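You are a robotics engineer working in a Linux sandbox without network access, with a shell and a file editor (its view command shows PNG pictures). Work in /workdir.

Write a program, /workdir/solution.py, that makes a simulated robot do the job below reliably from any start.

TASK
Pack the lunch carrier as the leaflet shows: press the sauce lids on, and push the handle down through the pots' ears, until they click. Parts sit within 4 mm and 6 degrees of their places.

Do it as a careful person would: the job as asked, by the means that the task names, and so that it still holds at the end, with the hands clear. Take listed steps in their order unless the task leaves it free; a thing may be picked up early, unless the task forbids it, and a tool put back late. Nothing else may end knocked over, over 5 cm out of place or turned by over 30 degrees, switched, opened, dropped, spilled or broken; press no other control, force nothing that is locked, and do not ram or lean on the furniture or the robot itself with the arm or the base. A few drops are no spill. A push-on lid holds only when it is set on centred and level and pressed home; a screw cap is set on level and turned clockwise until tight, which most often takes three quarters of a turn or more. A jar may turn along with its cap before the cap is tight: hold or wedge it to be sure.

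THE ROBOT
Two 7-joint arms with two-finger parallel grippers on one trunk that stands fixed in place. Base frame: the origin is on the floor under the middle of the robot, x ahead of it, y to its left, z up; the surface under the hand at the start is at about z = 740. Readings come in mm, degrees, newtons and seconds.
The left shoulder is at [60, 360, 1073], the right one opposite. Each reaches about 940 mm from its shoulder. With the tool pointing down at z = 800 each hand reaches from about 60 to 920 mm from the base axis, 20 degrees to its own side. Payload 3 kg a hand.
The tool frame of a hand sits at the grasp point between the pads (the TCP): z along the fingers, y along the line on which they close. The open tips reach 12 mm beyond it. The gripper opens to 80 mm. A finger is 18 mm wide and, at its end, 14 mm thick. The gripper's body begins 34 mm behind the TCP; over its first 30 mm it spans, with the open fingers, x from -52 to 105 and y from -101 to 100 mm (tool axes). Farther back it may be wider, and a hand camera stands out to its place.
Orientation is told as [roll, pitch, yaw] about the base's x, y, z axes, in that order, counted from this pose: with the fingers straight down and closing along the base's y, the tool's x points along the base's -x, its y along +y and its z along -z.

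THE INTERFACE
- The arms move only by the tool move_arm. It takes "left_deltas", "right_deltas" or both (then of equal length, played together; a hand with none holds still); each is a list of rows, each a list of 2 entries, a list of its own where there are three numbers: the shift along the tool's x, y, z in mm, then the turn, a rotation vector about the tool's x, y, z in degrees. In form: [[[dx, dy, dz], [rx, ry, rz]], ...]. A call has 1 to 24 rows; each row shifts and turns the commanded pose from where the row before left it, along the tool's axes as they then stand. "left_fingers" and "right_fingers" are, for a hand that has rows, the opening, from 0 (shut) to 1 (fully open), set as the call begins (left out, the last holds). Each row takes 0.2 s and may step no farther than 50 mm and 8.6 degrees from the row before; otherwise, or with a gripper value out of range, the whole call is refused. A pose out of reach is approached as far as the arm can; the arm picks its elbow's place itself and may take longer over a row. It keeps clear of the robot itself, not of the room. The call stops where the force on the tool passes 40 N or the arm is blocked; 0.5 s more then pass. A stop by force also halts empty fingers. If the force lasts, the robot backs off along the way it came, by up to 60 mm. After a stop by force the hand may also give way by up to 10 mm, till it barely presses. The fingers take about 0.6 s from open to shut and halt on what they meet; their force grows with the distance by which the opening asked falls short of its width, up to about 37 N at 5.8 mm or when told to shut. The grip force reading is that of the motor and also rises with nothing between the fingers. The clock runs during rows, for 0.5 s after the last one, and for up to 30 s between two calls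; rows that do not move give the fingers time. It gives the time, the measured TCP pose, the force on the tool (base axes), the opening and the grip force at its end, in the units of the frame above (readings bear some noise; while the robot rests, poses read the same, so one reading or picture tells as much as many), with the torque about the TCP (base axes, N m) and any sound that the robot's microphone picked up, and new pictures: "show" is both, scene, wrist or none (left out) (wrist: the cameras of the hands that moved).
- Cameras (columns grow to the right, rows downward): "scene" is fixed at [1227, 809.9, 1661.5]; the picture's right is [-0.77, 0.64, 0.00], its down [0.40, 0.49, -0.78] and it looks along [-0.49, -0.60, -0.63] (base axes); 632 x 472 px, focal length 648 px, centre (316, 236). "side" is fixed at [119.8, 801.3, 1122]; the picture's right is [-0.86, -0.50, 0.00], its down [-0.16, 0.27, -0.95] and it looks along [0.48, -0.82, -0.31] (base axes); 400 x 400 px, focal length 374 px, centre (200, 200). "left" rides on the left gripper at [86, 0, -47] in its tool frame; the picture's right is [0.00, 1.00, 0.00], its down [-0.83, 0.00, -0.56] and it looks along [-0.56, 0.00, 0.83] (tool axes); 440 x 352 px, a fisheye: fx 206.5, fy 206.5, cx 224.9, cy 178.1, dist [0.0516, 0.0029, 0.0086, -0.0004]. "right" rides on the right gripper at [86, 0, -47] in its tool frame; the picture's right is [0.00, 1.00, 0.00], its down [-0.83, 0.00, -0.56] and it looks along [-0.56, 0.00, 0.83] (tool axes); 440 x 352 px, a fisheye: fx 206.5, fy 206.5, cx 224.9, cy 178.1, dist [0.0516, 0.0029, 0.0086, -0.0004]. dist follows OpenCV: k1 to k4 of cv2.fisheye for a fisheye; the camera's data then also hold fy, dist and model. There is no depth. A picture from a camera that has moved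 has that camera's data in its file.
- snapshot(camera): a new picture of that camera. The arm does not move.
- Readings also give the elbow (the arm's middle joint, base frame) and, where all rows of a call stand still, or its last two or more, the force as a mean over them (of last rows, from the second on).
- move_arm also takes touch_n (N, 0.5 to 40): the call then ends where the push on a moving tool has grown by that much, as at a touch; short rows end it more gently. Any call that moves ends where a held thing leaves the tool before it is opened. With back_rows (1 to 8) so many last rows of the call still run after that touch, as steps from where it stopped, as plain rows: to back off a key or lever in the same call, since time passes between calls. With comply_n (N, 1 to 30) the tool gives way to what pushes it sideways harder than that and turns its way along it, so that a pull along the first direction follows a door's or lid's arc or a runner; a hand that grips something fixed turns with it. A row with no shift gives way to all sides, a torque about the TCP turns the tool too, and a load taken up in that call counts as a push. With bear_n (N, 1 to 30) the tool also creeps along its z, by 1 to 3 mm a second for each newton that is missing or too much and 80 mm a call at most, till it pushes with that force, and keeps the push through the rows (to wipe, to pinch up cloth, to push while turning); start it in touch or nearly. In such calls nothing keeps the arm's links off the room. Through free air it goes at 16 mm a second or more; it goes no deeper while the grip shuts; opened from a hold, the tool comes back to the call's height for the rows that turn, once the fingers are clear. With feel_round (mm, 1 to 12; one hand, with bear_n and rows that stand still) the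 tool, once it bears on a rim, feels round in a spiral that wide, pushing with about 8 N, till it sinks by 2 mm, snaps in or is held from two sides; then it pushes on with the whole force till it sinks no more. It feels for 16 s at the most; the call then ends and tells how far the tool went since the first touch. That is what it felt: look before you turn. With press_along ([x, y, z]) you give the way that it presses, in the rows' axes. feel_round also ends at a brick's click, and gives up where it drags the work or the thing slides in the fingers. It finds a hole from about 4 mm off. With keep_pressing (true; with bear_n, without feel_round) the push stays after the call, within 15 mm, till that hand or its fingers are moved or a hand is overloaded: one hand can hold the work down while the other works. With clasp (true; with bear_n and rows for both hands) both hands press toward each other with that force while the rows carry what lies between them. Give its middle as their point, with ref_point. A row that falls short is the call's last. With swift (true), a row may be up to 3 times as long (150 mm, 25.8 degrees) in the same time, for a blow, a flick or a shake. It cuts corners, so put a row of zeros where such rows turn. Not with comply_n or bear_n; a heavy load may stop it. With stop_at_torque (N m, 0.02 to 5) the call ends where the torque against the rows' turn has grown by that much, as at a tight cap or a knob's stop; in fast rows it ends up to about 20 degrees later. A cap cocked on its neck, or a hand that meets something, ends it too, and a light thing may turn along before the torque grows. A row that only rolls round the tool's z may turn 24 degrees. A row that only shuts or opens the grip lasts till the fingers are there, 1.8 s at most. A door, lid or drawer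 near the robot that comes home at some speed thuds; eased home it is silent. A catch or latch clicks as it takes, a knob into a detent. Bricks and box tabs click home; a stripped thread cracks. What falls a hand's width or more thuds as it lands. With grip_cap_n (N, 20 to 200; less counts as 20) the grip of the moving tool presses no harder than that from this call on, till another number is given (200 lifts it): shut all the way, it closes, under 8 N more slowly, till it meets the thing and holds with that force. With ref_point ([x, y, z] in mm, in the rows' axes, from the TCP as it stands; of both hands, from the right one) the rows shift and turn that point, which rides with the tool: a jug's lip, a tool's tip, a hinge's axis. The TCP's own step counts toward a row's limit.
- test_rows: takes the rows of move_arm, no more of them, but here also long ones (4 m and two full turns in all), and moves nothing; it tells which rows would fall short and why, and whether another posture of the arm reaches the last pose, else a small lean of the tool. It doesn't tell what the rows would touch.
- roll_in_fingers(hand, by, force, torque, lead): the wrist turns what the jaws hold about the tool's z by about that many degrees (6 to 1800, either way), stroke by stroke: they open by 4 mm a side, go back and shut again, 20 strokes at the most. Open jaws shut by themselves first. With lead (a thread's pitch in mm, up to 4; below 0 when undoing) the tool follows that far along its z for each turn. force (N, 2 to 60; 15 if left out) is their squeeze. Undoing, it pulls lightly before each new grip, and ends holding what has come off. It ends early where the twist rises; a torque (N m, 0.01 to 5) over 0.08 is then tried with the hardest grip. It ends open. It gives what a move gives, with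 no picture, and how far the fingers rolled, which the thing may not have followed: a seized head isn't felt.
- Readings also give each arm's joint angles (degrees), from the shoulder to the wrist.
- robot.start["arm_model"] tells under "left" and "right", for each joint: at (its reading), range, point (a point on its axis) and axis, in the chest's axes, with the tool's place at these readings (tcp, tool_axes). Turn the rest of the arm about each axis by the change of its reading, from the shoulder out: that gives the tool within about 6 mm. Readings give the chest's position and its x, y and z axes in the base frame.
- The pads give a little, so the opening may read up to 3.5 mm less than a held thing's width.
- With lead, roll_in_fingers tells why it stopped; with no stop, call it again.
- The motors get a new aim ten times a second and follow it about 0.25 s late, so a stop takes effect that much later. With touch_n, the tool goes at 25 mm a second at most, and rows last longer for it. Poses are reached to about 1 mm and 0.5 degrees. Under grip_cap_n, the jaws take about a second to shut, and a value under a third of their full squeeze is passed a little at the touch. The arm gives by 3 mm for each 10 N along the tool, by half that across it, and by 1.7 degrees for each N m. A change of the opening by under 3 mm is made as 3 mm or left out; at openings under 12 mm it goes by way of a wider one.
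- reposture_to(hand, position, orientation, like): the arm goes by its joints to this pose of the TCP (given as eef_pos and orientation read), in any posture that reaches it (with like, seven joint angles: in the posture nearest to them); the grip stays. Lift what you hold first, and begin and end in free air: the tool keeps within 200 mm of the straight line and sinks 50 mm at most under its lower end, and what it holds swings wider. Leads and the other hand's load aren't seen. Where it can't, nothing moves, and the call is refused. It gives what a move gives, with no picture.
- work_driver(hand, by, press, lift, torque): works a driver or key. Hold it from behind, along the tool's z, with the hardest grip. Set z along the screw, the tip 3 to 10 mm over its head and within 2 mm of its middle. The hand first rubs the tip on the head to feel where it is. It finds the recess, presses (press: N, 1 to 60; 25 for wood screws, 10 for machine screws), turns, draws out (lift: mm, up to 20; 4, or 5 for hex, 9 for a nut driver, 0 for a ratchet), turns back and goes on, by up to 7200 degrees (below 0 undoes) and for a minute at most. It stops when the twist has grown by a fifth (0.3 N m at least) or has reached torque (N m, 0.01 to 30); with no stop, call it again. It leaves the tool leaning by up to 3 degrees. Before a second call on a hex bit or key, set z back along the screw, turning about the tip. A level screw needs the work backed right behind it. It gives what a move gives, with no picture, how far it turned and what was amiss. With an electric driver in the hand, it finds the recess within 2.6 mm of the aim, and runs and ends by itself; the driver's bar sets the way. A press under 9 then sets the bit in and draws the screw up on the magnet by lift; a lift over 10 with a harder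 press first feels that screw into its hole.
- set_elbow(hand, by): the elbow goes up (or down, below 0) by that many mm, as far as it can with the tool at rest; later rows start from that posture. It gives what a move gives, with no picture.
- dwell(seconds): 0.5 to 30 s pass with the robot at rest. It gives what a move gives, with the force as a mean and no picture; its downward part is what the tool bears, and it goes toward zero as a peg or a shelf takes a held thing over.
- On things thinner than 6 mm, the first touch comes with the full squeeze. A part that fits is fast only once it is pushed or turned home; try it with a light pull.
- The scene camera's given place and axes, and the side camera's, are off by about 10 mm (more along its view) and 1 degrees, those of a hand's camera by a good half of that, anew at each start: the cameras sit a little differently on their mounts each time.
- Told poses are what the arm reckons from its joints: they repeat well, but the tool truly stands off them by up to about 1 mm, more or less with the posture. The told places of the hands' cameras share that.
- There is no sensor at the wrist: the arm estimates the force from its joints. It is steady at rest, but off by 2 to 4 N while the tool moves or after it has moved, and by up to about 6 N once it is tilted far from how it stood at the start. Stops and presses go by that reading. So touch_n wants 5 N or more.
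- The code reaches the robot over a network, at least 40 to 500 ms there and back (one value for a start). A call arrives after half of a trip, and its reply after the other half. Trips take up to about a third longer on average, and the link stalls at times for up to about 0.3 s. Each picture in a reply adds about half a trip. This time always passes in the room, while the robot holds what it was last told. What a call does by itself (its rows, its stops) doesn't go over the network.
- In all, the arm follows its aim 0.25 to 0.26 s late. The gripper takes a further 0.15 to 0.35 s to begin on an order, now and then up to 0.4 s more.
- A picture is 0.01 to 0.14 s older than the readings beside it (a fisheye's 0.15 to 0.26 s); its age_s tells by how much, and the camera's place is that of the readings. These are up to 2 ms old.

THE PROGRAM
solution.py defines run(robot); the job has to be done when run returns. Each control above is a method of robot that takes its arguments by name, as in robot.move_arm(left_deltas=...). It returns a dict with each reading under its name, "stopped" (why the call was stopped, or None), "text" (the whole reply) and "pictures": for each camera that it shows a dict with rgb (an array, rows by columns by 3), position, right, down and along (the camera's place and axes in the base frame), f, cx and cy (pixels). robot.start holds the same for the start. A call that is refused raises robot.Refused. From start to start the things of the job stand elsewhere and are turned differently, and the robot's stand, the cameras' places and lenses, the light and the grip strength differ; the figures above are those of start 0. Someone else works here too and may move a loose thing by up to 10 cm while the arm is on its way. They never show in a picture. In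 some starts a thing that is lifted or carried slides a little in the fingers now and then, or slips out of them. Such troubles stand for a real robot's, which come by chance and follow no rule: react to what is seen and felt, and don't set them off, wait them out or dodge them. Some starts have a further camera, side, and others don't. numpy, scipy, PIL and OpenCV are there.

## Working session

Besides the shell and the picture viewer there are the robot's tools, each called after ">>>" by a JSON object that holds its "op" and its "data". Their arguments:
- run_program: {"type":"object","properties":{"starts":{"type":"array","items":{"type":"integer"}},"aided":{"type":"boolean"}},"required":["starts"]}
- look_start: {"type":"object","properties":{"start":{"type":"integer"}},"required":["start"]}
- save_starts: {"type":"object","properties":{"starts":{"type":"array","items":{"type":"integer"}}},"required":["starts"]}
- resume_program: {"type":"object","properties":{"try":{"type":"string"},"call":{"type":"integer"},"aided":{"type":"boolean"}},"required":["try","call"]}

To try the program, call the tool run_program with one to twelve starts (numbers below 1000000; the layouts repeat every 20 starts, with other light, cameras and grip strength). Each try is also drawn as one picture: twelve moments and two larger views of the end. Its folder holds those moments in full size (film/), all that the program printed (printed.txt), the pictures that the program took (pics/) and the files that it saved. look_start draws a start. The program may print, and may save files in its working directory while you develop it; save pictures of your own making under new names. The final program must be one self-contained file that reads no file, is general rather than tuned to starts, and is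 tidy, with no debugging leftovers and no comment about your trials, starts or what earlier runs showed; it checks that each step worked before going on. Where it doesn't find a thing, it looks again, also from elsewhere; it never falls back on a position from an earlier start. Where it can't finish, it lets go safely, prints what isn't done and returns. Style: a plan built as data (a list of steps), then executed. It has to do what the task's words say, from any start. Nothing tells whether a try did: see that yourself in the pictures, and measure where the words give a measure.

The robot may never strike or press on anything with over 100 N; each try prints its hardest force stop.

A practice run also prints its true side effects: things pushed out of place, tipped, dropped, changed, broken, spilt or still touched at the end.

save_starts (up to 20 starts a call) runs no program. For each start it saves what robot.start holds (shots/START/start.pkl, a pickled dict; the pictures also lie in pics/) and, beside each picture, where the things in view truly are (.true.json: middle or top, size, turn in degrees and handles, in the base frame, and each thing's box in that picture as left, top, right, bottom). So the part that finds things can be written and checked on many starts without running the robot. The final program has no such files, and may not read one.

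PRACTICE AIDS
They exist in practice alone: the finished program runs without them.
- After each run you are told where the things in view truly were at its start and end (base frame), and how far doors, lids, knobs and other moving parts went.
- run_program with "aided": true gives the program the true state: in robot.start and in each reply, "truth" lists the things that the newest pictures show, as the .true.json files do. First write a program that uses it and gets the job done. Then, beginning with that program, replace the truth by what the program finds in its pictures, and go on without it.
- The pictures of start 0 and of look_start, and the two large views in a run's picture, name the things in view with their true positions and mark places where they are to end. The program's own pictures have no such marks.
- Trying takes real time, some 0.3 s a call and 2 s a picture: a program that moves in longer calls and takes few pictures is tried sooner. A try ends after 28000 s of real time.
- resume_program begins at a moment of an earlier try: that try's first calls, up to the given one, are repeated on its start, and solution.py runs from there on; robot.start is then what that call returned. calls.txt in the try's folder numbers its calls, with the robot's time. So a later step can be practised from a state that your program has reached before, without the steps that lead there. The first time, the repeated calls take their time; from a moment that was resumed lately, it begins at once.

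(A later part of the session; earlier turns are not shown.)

>>> {"op": "run_program", "data": {"starts": [0,3,8,14], "aided": true}}

```text
start 0: the program ran to its end; ended at 77 s after 35 calls; force stops 0; side effects: none; picture: runs/004_start0/film.png
truly, at the start (base frame, mm): blue carrier pot middle [640.0, -50.0, 773.0], turned -90.0 degrees; yellow carrier pot middle [683.0, 125.0, 773.0], turned -90.0 degrees; green carrier pot middle [522.0, 125.0, 773.0], turned -90.0 degrees; red carrier lid middle [727.0, 352.0, 763.0], turned 135.0 degrees; boiled potato middle [747.0, -167.0, 764.0], turned 87.0 degrees; corn cob slice middle [560.0, -175.0, 761.0], turned -90.0 degrees; boiled potato middle [821.0, -339.0, 756.0], turned 177.0 degrees; corn cob slice middle [738.0, -222.0, 761.0], turned 3.0 degrees; boiled potato middle [647.0, -175.0, 764.0], turned 10.0 degrees; corn cob slice middle [488.0, -175.0, 761.0], turned -90.0 degrees; boiled potato middle [468.0, -329.0, 764.0], turned 87.0 degrees; corn cob slice middle [488.0, -243.0, 761.0], turned -90.0 degrees; chilli sauce cup middle [560.0, 335.0, 762.0], turned -90.0 degrees; chilli sauce cup middle [560.0, 260.0, 762.0], turned -90.0 degrees; sauce cup lid middle [492.0, 397.0, 749.0], turned 92.0 degrees; sauce cup lid middle [449.0, 247.0, 752.0], turned -78.0 degrees
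truly, at the end (base frame, mm): blue carrier pot middle [640.0, -50.0, 773.0], turned -90.0 degrees; yellow carrier pot middle [683.0, 125.0, 773.0], turned -90.0 degrees; green carrier pot middle [522.0, 125.0, 773.0], turned -90.0 degrees; red carrier lid middle [727.0, 352.0, 763.0], turned 135.0 degrees; boiled potato middle [747.0, -167.0, 764.0], turned 87.0 degrees; corn cob slice middle [560.0, -175.0, 761.0], turned -90.0 degrees; boiled potato middle [821.0, -339.0, 756.0], turned 177.0 degrees; corn cob slice middle [738.0, -222.0, 761.0], turned 3.0 degrees; boiled potato middle [647.0, -175.0, 764.0], turned 10.0 degrees; corn cob slice middle [488.0, -175.0, 761.0], turned -90.0 degrees; boiled potato middle [468.0, -329.0, 764.0], turned 87.0 degrees; corn cob slice middle [488.0, -243.0, 761.0], turned -90.0 degrees; chilli sauce cup middle [560.0, 335.0, 762.0], turned -90.0 degrees; chilli sauce cup middle [560.0, 260.0, 762.0], turned -90.0 degrees; sauce cup lid middle [492.0, 397.0, 749.0], turned 92.0 degrees; sauce cup lid middle [449.0, 247.0, 752.0], turned -78.0 degrees
2, -59.8] F [0.2, 1.2, 1.2] T [-0.12, 0.01, 0.03] gap 79.9 0.0 J [5.7, 22.2, 21.0, 111.9, -11.0, 47.7, -27.1] None {}
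 left t 44.7 aim [585.   96.7 930. ] at [584.5, 97.2, 930.2] [0.0, -0.1, -129.9] F [-0.2, -0.2, 2.2] T [0.1, 0.0, 0.02] gap 79.9 0.1 J [-4.9, 19.7, 32.7, 118.3, -14.6, 45.9, -93.4] None {}
 left t 48.1 aim [585.  126.7 930. ] at [585.3, 126.9, 929.3] [-0.1, -25.1, -60.3] F [0.7, 1.0, 1.0] T [-0.01, -0.02, -0.12] gap 79.9 0.0 J [-13.0, 13.6, 36.8, 134.1, 26.4, 16.8, -62.9] None {}
 left t 51.3 aim [585.  126.7 930. ] at [585.2, 126.5, 930.5] [-25.1, -0.3, 0.2] F [0.3, -0.2, -0.1] T [0.09, 0.12, -0.05] gap 79.9 0.0 J [-5.5, 14.6, 26.3, 126.9, 30.8, 34.9, -5.0] None {}
 left t 53.7 aim [555.   66.7 930. ] at [554.6, 66.8, 930.3] [0.1, -24.9, -0.2] F [0.2, -0.4, 1.5] T [0.07, 0.04, -0.01] gap 79.9 0.1 J [30.5, 11.0, -1.1, 133.4, -41.4, 18.0, 67.0] None {}
 left t 55.9 aim [645.  166.7 900. ] at [644.6, 166.1, 899.6] [-0.2, 0.1, 0.0] F [-0.2, 1.1, 0.0] T [-0.17, 0.02, 0.01] gap 79.9 0.1 J [10.1, 24.2, 8.7, 112.5, -4.8, 43.7, 21.4] None {}
 left t 58.7 aim [ 615.   396.7 1000. ] at [615.2, 396.9, 1000.6] [0.3, 0.0, -0.1] F [-0.1, -0.2, -0.1] T [0.0, -0.04, -0.04] gap 79.9 0.1 J [-5.2, 6.0, 1.6, 122.0, -0.6, 52.1, -3.4] None {}
[0, 0, 0] 60.0 [615.3, 396.8, 1000.6] [0.3, 0.0, -0.1] [-0.1, -0.4, -0.1]
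[0, 0, 0] 61.3 [615.3, 396.8, 1000.6] [0.3, 0.0, -0.1] [-0.2, -0.2, -0.1]
[0.5, 0, 0] 62.5 [615.3, 396.8, 1000.6] [0.3, 0.0, -0.1] [0.0, -0.4, -0.2]
[0.5, 0, 0] 63.7 [614.6, 395.9, 1000.8] [0.3, 0.0, -0.1] [-1.0, 0.4, -1.0]
[0.5, 0, 0] 64.9 [613.8, 396.6, 1000.7] [0.3, 0.0, -0.1] [-0.3, 0.2, -0.5]
[-1, 0, 0] 66.2 [614.5, 395.7, 1000.6] [0.3, 0.1, -0.1] [-0.3, 0.5, -0.8]
[0, 1, 0] 67.5 [614.9, 397.5, 1001.0] [0.3, 0.0, -0.1] [-0.5, 0.0, 0.4]
[0, 1, 0] 68.7 [614.6, 399.0, 1001.0] [0.3, 0.0, -0.1] [0.2, 0.7, 0.7]
[0, -2, 0] 69.9 [615.0, 396.8, 1000.8] [0.3, 0.0, -0.1] [0.2, 1.1, 1.2]
[0, 0, 1] 71.1 [614.7, 396.9, 999.8] [0.3, 0.1, -0.1] [0.1, 1.2, 0.6]
[0, 0, -1] 72.3 [614.9, 396.9, 1000.9] [0.3, 0.0, -0.1] [0.1, 1.1, 0.9]
[30, 0, 0] 73.6 [585.0, 396.5, 1001.3] [0.3, 0.0, -0.1] [0.4, 1.7, 0.5]
[0, 0, 0] 74.8 [585.2, 396.4, 1001.0] [0.3, 0.0, -0.1] [0.6, 1.9, -0.3]
[-30, 0, 0] 76.1 [614.9, 396.4, 1000.7] [0.3, 0.1, -0.1] [-0.7, 1.3, 1.9]
[0, 0, 0] 77.3 [614.8, 396.5, 1001.0] [0.3, 0.0, -0.1] [-0.5, 1.3, 1.8]
[{'name': 'blue carrier pot', 'centre': [640.0, -50.0, 773.0], 'size': [158.0, 132.0, 50.0], 'yaw': -90.0, 'tilt': 0, 'foot_top_z': [748.0, 798.0]}]

start 3: the program ran to its end; ended at 66 s after 35 calls; force stops 0; side effects: none; picture: runs/004_start3/film.png
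truly, at the start (base frame, mm): blue carrier pot middle [640.0, -100.0, 773.0], turned -90.0 degrees; yellow carrier pot middle [683.0, 75.0, 773.0], turned -90.0 degrees; green carrier pot middle [470.0, -44.0, 773.0], turned -69.0 degrees; red carrier lid middle [748.0, 314.0, 763.0], turned 178.0 degrees; boiled potato middle [718.0, -226.0, 764.0], turned -90.0 degrees; corn cob slice middle [560.0, -225.0, 761.0], turned -90.0 degrees; boiled potato middle [718.0, -293.0, 764.0], turned -40.0 degrees; corn cob slice middle [649.0, -302.0, 761.0], turned -10.0 degrees; boiled potato middle [647.0, -225.0, 764.0], turned 10.0 degrees; corn cob slice middle [488.0, -225.0, 761.0], turned -90.0 degrees; boiled potato middle [805.0, -379.0, 756.0], turned 154.0 degrees; corn cob slice middle [555.0, -312.0, 761.0], turned -27.0 degrees; chilli sauce cup middle [458.0, 344.0, 758.0], turned 43.0 degrees; chilli sauce cup middle [556.0, 272.0, 762.0], turned -28.0 degrees; sauce cup lid middle [521.0, 103.0, 752.0], turned 145.0 degrees; sauce cup lid middle [485.0, 210.0, 752.0], turned -90.0 degrees
truly, at the end (base frame, mm): blue carrier pot middle [640.0, -100.0, 773.0], turned -90.0 degrees; yellow carrier pot middle [683.0, 75.0, 773.0], turned -90.0 degrees; green carrier pot middle [470.0, -44.0, 773.0], turned -69.0 degrees; red carrier lid middle [748.0, 314.0, 763.0], turned 178.0 degrees; boiled potato middle [718.0, -226.0, 764.0], turned -90.0 degrees; corn cob slice middle [560.0, -225.0, 761.0], turned -90.0 degrees; boiled potato middle [718.0, -293.0, 764.0], turned -40.0 degrees; corn cob slice middle [649.0, -302.0, 761.0], turned -10.0 degrees; boiled potato middle [647.0, -225.0, 764.0], turned 10.0 degrees; corn cob slice middle [488.0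, -225.0, 761.0], turned -90.0 degrees; boiled potato middle [805.0, -379.0, 756.0], turned 154.0 degrees; corn cob slice middle [555.0, -312.0, 761.0], turned -27.0 degrees; chilli sauce cup middle [458.0, 344.0, 758.0], turned 43.0 degrees; chilli sauce cup middle [556.0, 272.0, 762.0], turned -28.0 degrees; sauce cup lid middle [521.0, 103.0, 752.0], turned 145.0 degrees; sauce cup lid middle [485.0, 210.0, 752.0], turned -90.0 degrees
.2] [0.3, 0.0, -59.9] F [1.4, 0.1, -0.2] T [0.07, 0.13, 0.08] gap 80.0 0.1 J [10.6, 27.6, 25.1, 104.9, -15.0, 50.7, -17.0] None {}
 left t 39.4 aim [567.7   7.  930. ] at [567.3, 6.9, 930.2] [0.0, 0.1, -130.0] F [1.9, -1.4, -2.5] T [0.23, 0.08, 0.14] gap 80.0 0.1 J [-1.4, 27.0, 39.2, 110.6, -22.2, 50.1, -80.7] None {}
 left t 42.4 aim [567.7  37.  930. ] at [567.6, 37.8, 929.8] [-0.3, -25.2, -59.7] F [1.5, -2.2, -1.6] T [0.16, 0.04, -0.07] gap 80.0 0.0 J [-7.6, 18.3, 39.2, 131.2, 7.9, 12.9, -39.2] None {}
 left t 45.1 aim [567.7  37.  930. ] at [567.6, 35.5, 930.0] [-24.9, 0.2, 0.0] F [2.5, 1.3, -1.8] T [-0.22, 0.37, -0.18] gap 80.0 0.0 J [-1.1, 18.7, 31.6, 123.7, 24.5, 30.6, 8.0] None {}
 left t 47.1 aim [537.7 -23.  930. ] at [537.4, -22.5, 930.3] [0.1, -25.3, -0.3] F [0.7, 0.9, -2.6] T [0.03, 0.14, 0.0] gap 80.0 0.0 J [40.6, 16.1, -1.7, 124.9, -39.9, 24.0, 73.6] None {}
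 left t 48.9 aim [627.7  77.  900. ] at [627.3, 77.1, 899.9] [-0.2, 0.1, -0.1] F [1.8, -1.0, -1.7] T [0.22, 0.05, -0.08] gap 80.0 0.0 J [17.9, 27.0, 9.2, 108.1, -5.6, 45.5, 29.9] None {}
 left t 51.3 aim [ 597.7  307.  1000. ] at [596.8, 306.8, 1000.1] [0.2, -0.1, 0.2] F [0.3, 0.8, -2.5] T [-0.19, 0.05, 0.17] gap 80.0 0.1 J [2.7, 3.3, 3.0, 125.5, -0.5, 51.1, 6.3] None {}
[0, 0, 0] 52.4 [596.9, 306.8, 1000.2] [0.2, -0.1, 0.2] [0.5, 0.8, -2.6]
[0, 0, 0] 53.3 [596.9, 306.8, 1000.2] [0.2, -0.1, 0.2] [0.5, 0.8, -2.6]
[0.5, 0, 0] 54.3 [596.9, 306.8, 1000.2] [0.2, -0.1, 0.2] [0.5, 0.8, -2.6]
[0.5, 0, 0] 55.3 [596.1, 306.8, 1000.1] [0.2, -0.1, 0.2] [0.2, 0.5, -2.1]
[0.5, 0, 0] 56.3 [596.1, 306.8, 1000.1] [0.2, -0.1, 0.2] [0.3, 0.5, -2.2]
[-1, 0, 0] 57.3 [596.1, 306.8, 1000.1] [0.2, -0.1, 0.2] [0.3, 0.5, -2.1]
[0, 1, 0] 58.2 [596.7, 307.8, 1000.1] [0.2, -0.1, 0.2] [0.2, 0.5, -1.9]
[0, 1, 0] 59.2 [596.5, 309.0, 1000.0] [0.2, -0.1, 0.2] [0.7, 0.2, -2.4]
[0, -2, 0] 60.2 [596.9, 307.0, 1000.0] [0.2, -0.1, 0.2] [0.4, 0.9, -2.6]
[0, 0, 1] 61.2 [596.9, 307.1, 999.0] [0.2, -0.1, 0.2] [0.2, 0.3, -2.1]
[0, 0, -1] 62.2 [596.8, 307.2, 1000.2] [0.2, -0.1, 0.2] [0.1, 0.9, -2.6]
[30, 0, 0] 63.1 [567.0, 306.4, 1000.6] [0.2, -0.2, 0.2] [1.4, 1.0, -2.0]
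[0, 0, 0] 64.1 [567.1, 306.5, 1000.5] [0.2, -0.1, 0.2] [1.2, 1.0, -2.0]
[-30, 0, 0] 65.1 [596.5, 307.0, 1000.2] [0.2, 0.0, 0.2] [3.4, 0.4, -2.0]
[0, 0, 0] 66.1 [596.7, 306.9, 1000.1] [0.2, -0.1, 0.2] [3.5, 0.4, -2.1]
[{'name': 'blue carrier pot', 'centre': [640.0, -100.0, 773.0], 'size': [158.0, 132.0, 50.0], 'yaw': -90.0, 'tilt': 0, 'foot_top_z': [748.0, 798.0]}]

start 8: the program ran to its end; ended at 77 s after 35 calls; force stops 0; side effects: none; picture: runs/004_start8/film.png
truly, at the start (base frame, mm): blue carrier pot middle [642.0, -269.0, 773.0], turned -90.0 degrees; yellow carrier pot middle [684.0, -94.0, 773.0], turned -90.0 degrees; green carrier pot middle [523.0, -95.0, 773.0], turned -90.0 degrees; red carrier lid middle [733.0, 157.0, 763.0], turned -47.0 degrees; boiled potato middle [785.0, -578.0, 756.0], turned 69.0 degrees; corn cob slice middle [563.0, -394.0, 761.0], turned -90.0 degrees; boiled potato middle [698.0, -479.0, 764.0], turned 116.0 degrees; corn cob slice middle [727.0, -392.0, 761.0], turned 64.0 degrees; boiled potato middle [531.0, -239.0, 764.0], turned 81.0 degrees; corn cob slice middle [491.0, -395.0, 761.0], turned -90.0 degrees; boiled potato middle [631.0, -466.0, 764.0], turned 39.0 degrees; corn cob slice middle [473.0, -504.0, 761.0], turned 179.0 degrees; chilli sauce cup middle [559.0, 116.0, 762.0], turned -90.0 degrees; chilli sauce cup middle [560.0, 41.0, 762.0], turned -90.0 degrees; sauce cup lid middle [477.0, 179.0, 749.0], turned 42.0 degrees; sauce cup lid middle [484.0, 86.0, 752.0], turned 132.0 degrees
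truly, at the end (base frame, mm): blue carrier pot middle [642.0, -269.0, 773.0], turned -90.0 degrees; yellow carrier pot middle [684.0, -94.0, 773.0], turned -90.0 degrees; green carrier pot middle [523.0, -95.0, 773.0], turned -90.0 degrees; red carrier lid middle [733.0, 157.0, 763.0], turned -47.0 degrees; boiled potato middle [785.0, -578.0, 756.0], turned 69.0 degrees; corn cob slice middle [563.0, -394.0, 761.0], turned -90.0 degrees; boiled potato middle [698.0, -479.0, 764.0], turned 116.0 degrees; corn cob slice middle [727.0, -392.0, 761.0], turned 64.0 degrees; boiled potato middle [531.0, -239.0, 764.0], turned 81.0 degrees; corn cob slice middle [491.0, -395.0, 761.0], turned -90.0 degrees; boiled potato middle [631.0, -466.0, 764.0], turned 39.0 degrees; corn cob slice middle [473.0, -504.0, 761.0], turned 179.0 degrees; chilli sauce cup middle [559.0, 116.0, 762.0], turned -90.0 degrees; chilli sauce cup middle [560.0, 41.0, 762.0], turned -90.0 degrees; sauce cup lid middle [477.0, 179.0, 749.0], turned 42.0 degrees; sauce cup lid middle [484.0, 86.0, 752.0], turned 132.0 degrees
.2, 2.3] T [-0.16, 0.29, -0.14] gap 80.0 0.0 J [25.7, 44.2, 21.2, 76.5, -16.6, 62.3, -10.8] None {}
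 left t 45.6 aim [ 586.3 -122.7  930. ] at [585.5, -122.5, 930.1] [-0.1, 0.1, -129.9] F [0.5, -0.8, 0.7] T [0.07, 0.33, -0.08] gap 80.0 0.0 J [17.2, 42.6, 33.4, 84.0, -25.3, 61.0, -74.0] None {}
 left t 49.0 aim [586.3 -92.7 930. ] at [587.5, -92.8, 929.3] [0.0, -25.0, -59.9] F [0.4, -0.5, 0.1] T [0.11, 0.12, -0.2] gap 80.0 0.1 J [15.0, 29.7, 25.9, 111.6, -7.4, 18.3, -18.1] None {}
 left t 51.9 aim [586.3 -92.7 930. ] at [586.1, -93.2, 930.0] [-25.0, 0.1, -0.1] F [1.3, -1.3, -0.4] T [0.01, 0.23, -0.22] gap 80.0 0.0 J [17.2, 30.7, 23.3, 105.4, 16.1, 32.1, 23.2] None {}
 left t 54.3 aim [ 556.3 -152.7  930. ] at [556.1, -152.3, 930.3] [0.0, -24.9, 0.1] F [2.2, -0.7, 0.2] T [-0.12, 0.55, -0.05] gap 80.0 0.1 J [55.4, 31.4, -8.3, 100.9, -26.1, 34.0, 69.1] None {}
 left t 56.4 aim [646.3 -52.7 900. ] at [646.9, -52.4, 899.6] [-0.3, 0.1, -0.2] F [-0.1, -1.0, -0.8] T [0.02, 0.36, 0.13] gap 80.0 0.0 J [32.0, 40.4, 3.9, 84.8, -2.7, 54.8, 36.3] None {}
 left t 59.1 aim [ 616.3  177.3 1000. ] at [615.5, 176.6, 1001.3] [0.1, -0.2, 0.2] F [-0.2, -1.3, 1.4] T [0.12, 0.06, 0.11] gap 80.0 0.0 J [18.3, 10.4, 0.0, 115.8, -0.2, 53.6, 18.6] None {}
[0, 0, 0] 60.4 [615.5, 176.4, 1001.2] [0.1, -0.1, 0.2] [-0.2, -1.2, 1.4]
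[0, 0, 0] 61.6 [615.5, 176.5, 1001.2] [0.1, -0.2, 0.2] [-0.1, -1.2, 1.4]
[0.5, 0, 0] 62.8 [615.5, 176.5, 1001.2] [0.1, -0.2, 0.2] [-0.2, -1.2, 1.4]
[0.5, 0, 0] 64.0 [614.7, 176.6, 1001.5] [0.1, -0.2, 0.2] [0.4, -0.9, 0.9]
[0.5, 0, 0] 65.2 [614.7, 176.6, 1001.4] [0.1, -0.1, 0.2] [0.4, -0.8, 0.9]
[-1, 0, 0] 66.4 [614.7, 176.6, 1001.4] [0.1, -0.2, 0.2] [0.4, -0.8, 0.9]
[0, 1, 0] 67.6 [615.1, 177.8, 1001.3] [0.1, -0.2, 0.2] [0.8, -1.1, 0.2]
[0, 1, 0] 68.7 [615.4, 178.6, 1001.1] [0.1, -0.1, 0.2] [1.1, -1.2, 0.1]
[0, -2, 0] 70.0 [614.6, 176.7, 1001.4] [0.1, -0.2, 0.2] [0.5, -1.0, -0.7]
[0, 0, 1] 71.2 [615.7, 176.2, 1000.3] [0.1, -0.1, 0.2] [-0.4, -1.2, -0.3]
[0, 0, -1] 72.4 [615.7, 176.2, 1001.5] [0.1, -0.2, 0.2] [-0.6, -0.5, -0.5]
[30, 0, 0] 73.5 [584.6, 176.7, 1001.1] [0.1, -0.2, 0.2] [0.1, -1.2, -0.3]
[0, 0, 0] 74.7 [584.8, 176.6, 1001.2] [0.1, -0.1, 0.2] [0.1, -1.3, -0.3]
[-30, 0, 0] 76.0 [615.0, 176.7, 1001.2] [0.1, -0.1, 0.2] [-0.5, -1.4, 0.2]
[0, 0, 0] 77.2 [614.8, 176.7, 1001.4] [0.1, -0.2, 0.2] [-0.7, -1.5, 0.3]
[{'name': 'blue carrier pot', 'centre': [642.0, -269.0, 773.0], 'size': [158.0, 132.0, 50.0], 'yaw': -90.0, 'tilt': 0, 'foot_top_z': [748.0, 798.0]}]

start 14: the program ran to its end; ended at 70 s after 35 calls; force stops 0; side effects: none; picture: runs/004_start14/film.png
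truly, at the start (base frame, mm): blue carrier pot middle [585.0, -46.0, 773.0], turned -178.0 degrees; yellow carrier pot middle [683.0, 125.0, 773.0], turned -90.0 degrees; green carrier pot middle [522.0, 125.0, 773.0], turned -90.0 degrees; red carrier lid middle [762.0, 328.0, 763.0], turned 102.0 degrees; boiled potato middle [718.0, -176.0, 764.0], turned -90.0 degrees; corn cob slice middle [461.0, -332.0, 761.0], turned 29.0 degrees; boiled potato middle [753.0, -291.0, 764.0], turned 50.0 degrees; corn cob slice middle [584.0, -239.0, 761.0], turned 169.0 degrees; boiled potato middle [647.0, -175.0, 764.0], turned 10.0 degrees; corn cob slice middle [488.0, -175.0, 761.0], turned -90.0 degrees; boiled potato middle [646.0, -243.0, 764.0], turned 60.0 degrees; corn cob slice middle [508.0, -262.0, 761.0], turned -176.0 degrees; chilli sauce cup middle [635.0, 351.0, 762.0], turned 81.0 degrees; chilli sauce cup middle [560.0, 260.0, 762.0], turned -90.0 degrees; sauce cup lid middle [447.0, 376.0, 750.0], turned -133.0 degrees; sauce cup lid middle [466.0, 253.0, 752.0], turned 96.0 degrees
truly, at the end (base frame, mm): blue carrier pot middle [585.0, -46.0, 773.0], turned -178.0 degrees; yellow carrier pot middle [683.0, 125.0, 773.0], turned -90.0 degrees; green carrier pot middle [522.0, 125.0, 773.0], turned -90.0 degrees; red carrier lid middle [762.0, 328.0, 763.0], turned 102.0 degrees; boiled potato middle [718.0, -176.0, 764.0], turned -90.0 degrees; corn cob slice middle [461.0, -332.0, 761.0], turned 29.0 degrees; boiled potato middle [753.0, -291.0, 764.0], turned 50.0 degrees; corn cob slice middle [584.0, -239.0, 761.0], turned 169.0 degrees; boiled potato middle [647.0, -175.0, 764.0], turned 10.0 degrees; corn cob slice middle [488.0,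 -175.0, 761.0], turned -90.0 degrees; boiled potato middle [646.0, -243.0, 764.0], turned 60.0 degrees; corn cob slice middle [508.0, -262.0, 761.0], turned -176.0 degrees; chilli sauce cup middle [635.0, 351.0, 762.0], turned 81.0 degrees; chilli sauce cup middle [560.0, 260.0, 762.0], turned -90.0 degrees; sauce cup lid middle [447.0, 376.0, 750.0], turned -133.0 degrees; sauce cup lid middle [466.0, 253.0, 752.0], turned 96.0 degrees
59.6] F [0.9, -0.8, -0.3] T [0.12, 0.17, -0.05] gap 80.0 0.1 J [4.9, 19.7, 22.1, 115.9, -10.4, 46.2, -26.5] None {}
 left t 40.8 aim [566.7  98.  930. ] at [566.4, 98.0, 930.1] [0.2, 0.2, -129.9] F [2.3, 1.0, -0.1] T [-0.03, 0.25, -0.01] gap 80.0 0.0 J [-5.0, 17.0, 33.1, 122.1, -13.4, 44.2, -93.3] None {}
 left t 44.0 aim [566.7 128.  930. ] at [566.7, 128.3, 930.2] [-0.2, -25.1, -60.2] F [2.3, 2.2, -1.4] T [-0.22, 0.19, -0.18] gap 80.0 0.2 J [-13.0, 10.7, 37.7, 137.2, 31.2, 16.5, -65.8] None {}
 left t 46.8 aim [566.7 128.  930. ] at [566.9, 128.3, 930.0] [-25.0, 0.0, -0.1] F [1.4, 1.3, -1.6] T [-0.16, 0.09, -0.01] gap 80.0 0.1 J [-6.5, 12.2, 27.7, 130.1, 32.5, 34.6, -6.1] None {}
 left t 48.9 aim [536.7  68.  930. ] at [536.7, 67.4, 929.9] [-0.2, -24.9, 0.2] F [3.4, 0.4, 0.1] T [-0.15, 0.48, 0.01] gap 80.0 0.1 J [27.2, 9.0, 2.8, 136.0, -44.3, 18.0, 70.5] None {}
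 left t 50.9 aim [626.7 168.  900. ] at [626.3, 168.6, 901.0] [-0.1, 0.0, -0.1] F [2.0, 0.0, 0.3] T [-0.1, 0.33, -0.03] gap 80.0 0.0 J [8.1, 21.6, 10.9, 116.6, -5.9, 42.3, 22.5] None {}
 left t 53.4 aim [ 596.7  398.  1000. ] at [596.8, 397.2, 1000.7] [-0.1, 0.0, -0.1] F [1.8, -0.4, -1.2] T [0.04, 0.03, -0.01] gap 80.0 0.0 J [-7.2, 3.0, 3.2, 125.8, -0.2, 51.2, -4.0] None {}
[0, 0, 0] 54.6 [596.9, 397.1, 1000.6] [0.0, 0.0, -0.1] [1.7, -0.4, -1.2]
[0, 0, 0] 55.6 [596.9, 397.1, 1000.6] [0.0, 0.0, -0.1] [1.9, -0.5, -1.2]
[0.5, 0, 0] 56.7 [596.3, 397.2, 1000.5] [0.0, 0.0, -0.1] [2.7, 1.1, -0.2]
[0.5, 0, 0] 57.8 [596.4, 397.2, 1000.5] [0.0, 0.0, -0.1] [2.7, 1.2, -0.2]
[0.5, 0, 0] 58.9 [595.5, 397.7, 1000.4] [0.0, 0.0, -0.1] [1.8, 0.2, 0.2]
[-1, 0, 0] 59.9 [596.3, 397.0, 1000.5] [0.0, 0.0, -0.1] [2.0, -0.1, -0.6]
[0, 1, 0] 61.0 [596.7, 398.4, 1000.6] [0.0, 0.0, -0.1] [-1.0, -1.8, -0.6]
[0, 1, 0] 62.1 [596.3, 399.5, 1000.4] [0.0, 0.0, -0.1] [-0.7, -1.8, 0.7]
[0, -2, 0] 63.1 [596.2, 397.1, 1000.6] [0.0, 0.0, -0.1] [1.4, -0.1, -0.4]
[0, 0, 1] 64.4 [596.3, 397.0, 999.4] [0.0, 0.0, -0.1] [1.0, -0.5, 1.3]
[0, 0, -1] 65.4 [596.3, 397.2, 1000.8] [0.0, 0.0, -0.1] [1.4, 0.5, 0.2]
[30, 0, 0] 66.5 [565.9, 397.6, 1000.0] [0.0, -0.1, -0.1] [1.5, -1.4, -0.7]
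[0, 0, 0] 67.6 [566.0, 397.4, 999.9] [0.0, 0.0, -0.1] [1.3, -0.7, -0.7]
[-30, 0, 0] 68.7 [596.3, 397.1, 999.6] [0.0, 0.0, -0.2] [0.4, -0.4, 1.6]
[0, 0, 0] 69.7 [596.3, 397.2, 999.9] [0.0, 0.0, -0.1] [0.2, -0.7, 0.7]
[{'name': 'blue carrier pot', 'centre': [585.0, -46.0, 773.0], 'size': [158.0, 132.0, 50.0], 'yaw': -178.0, 'tilt': 0, 'foot_top_z': [748.0, 798.0]}]
```

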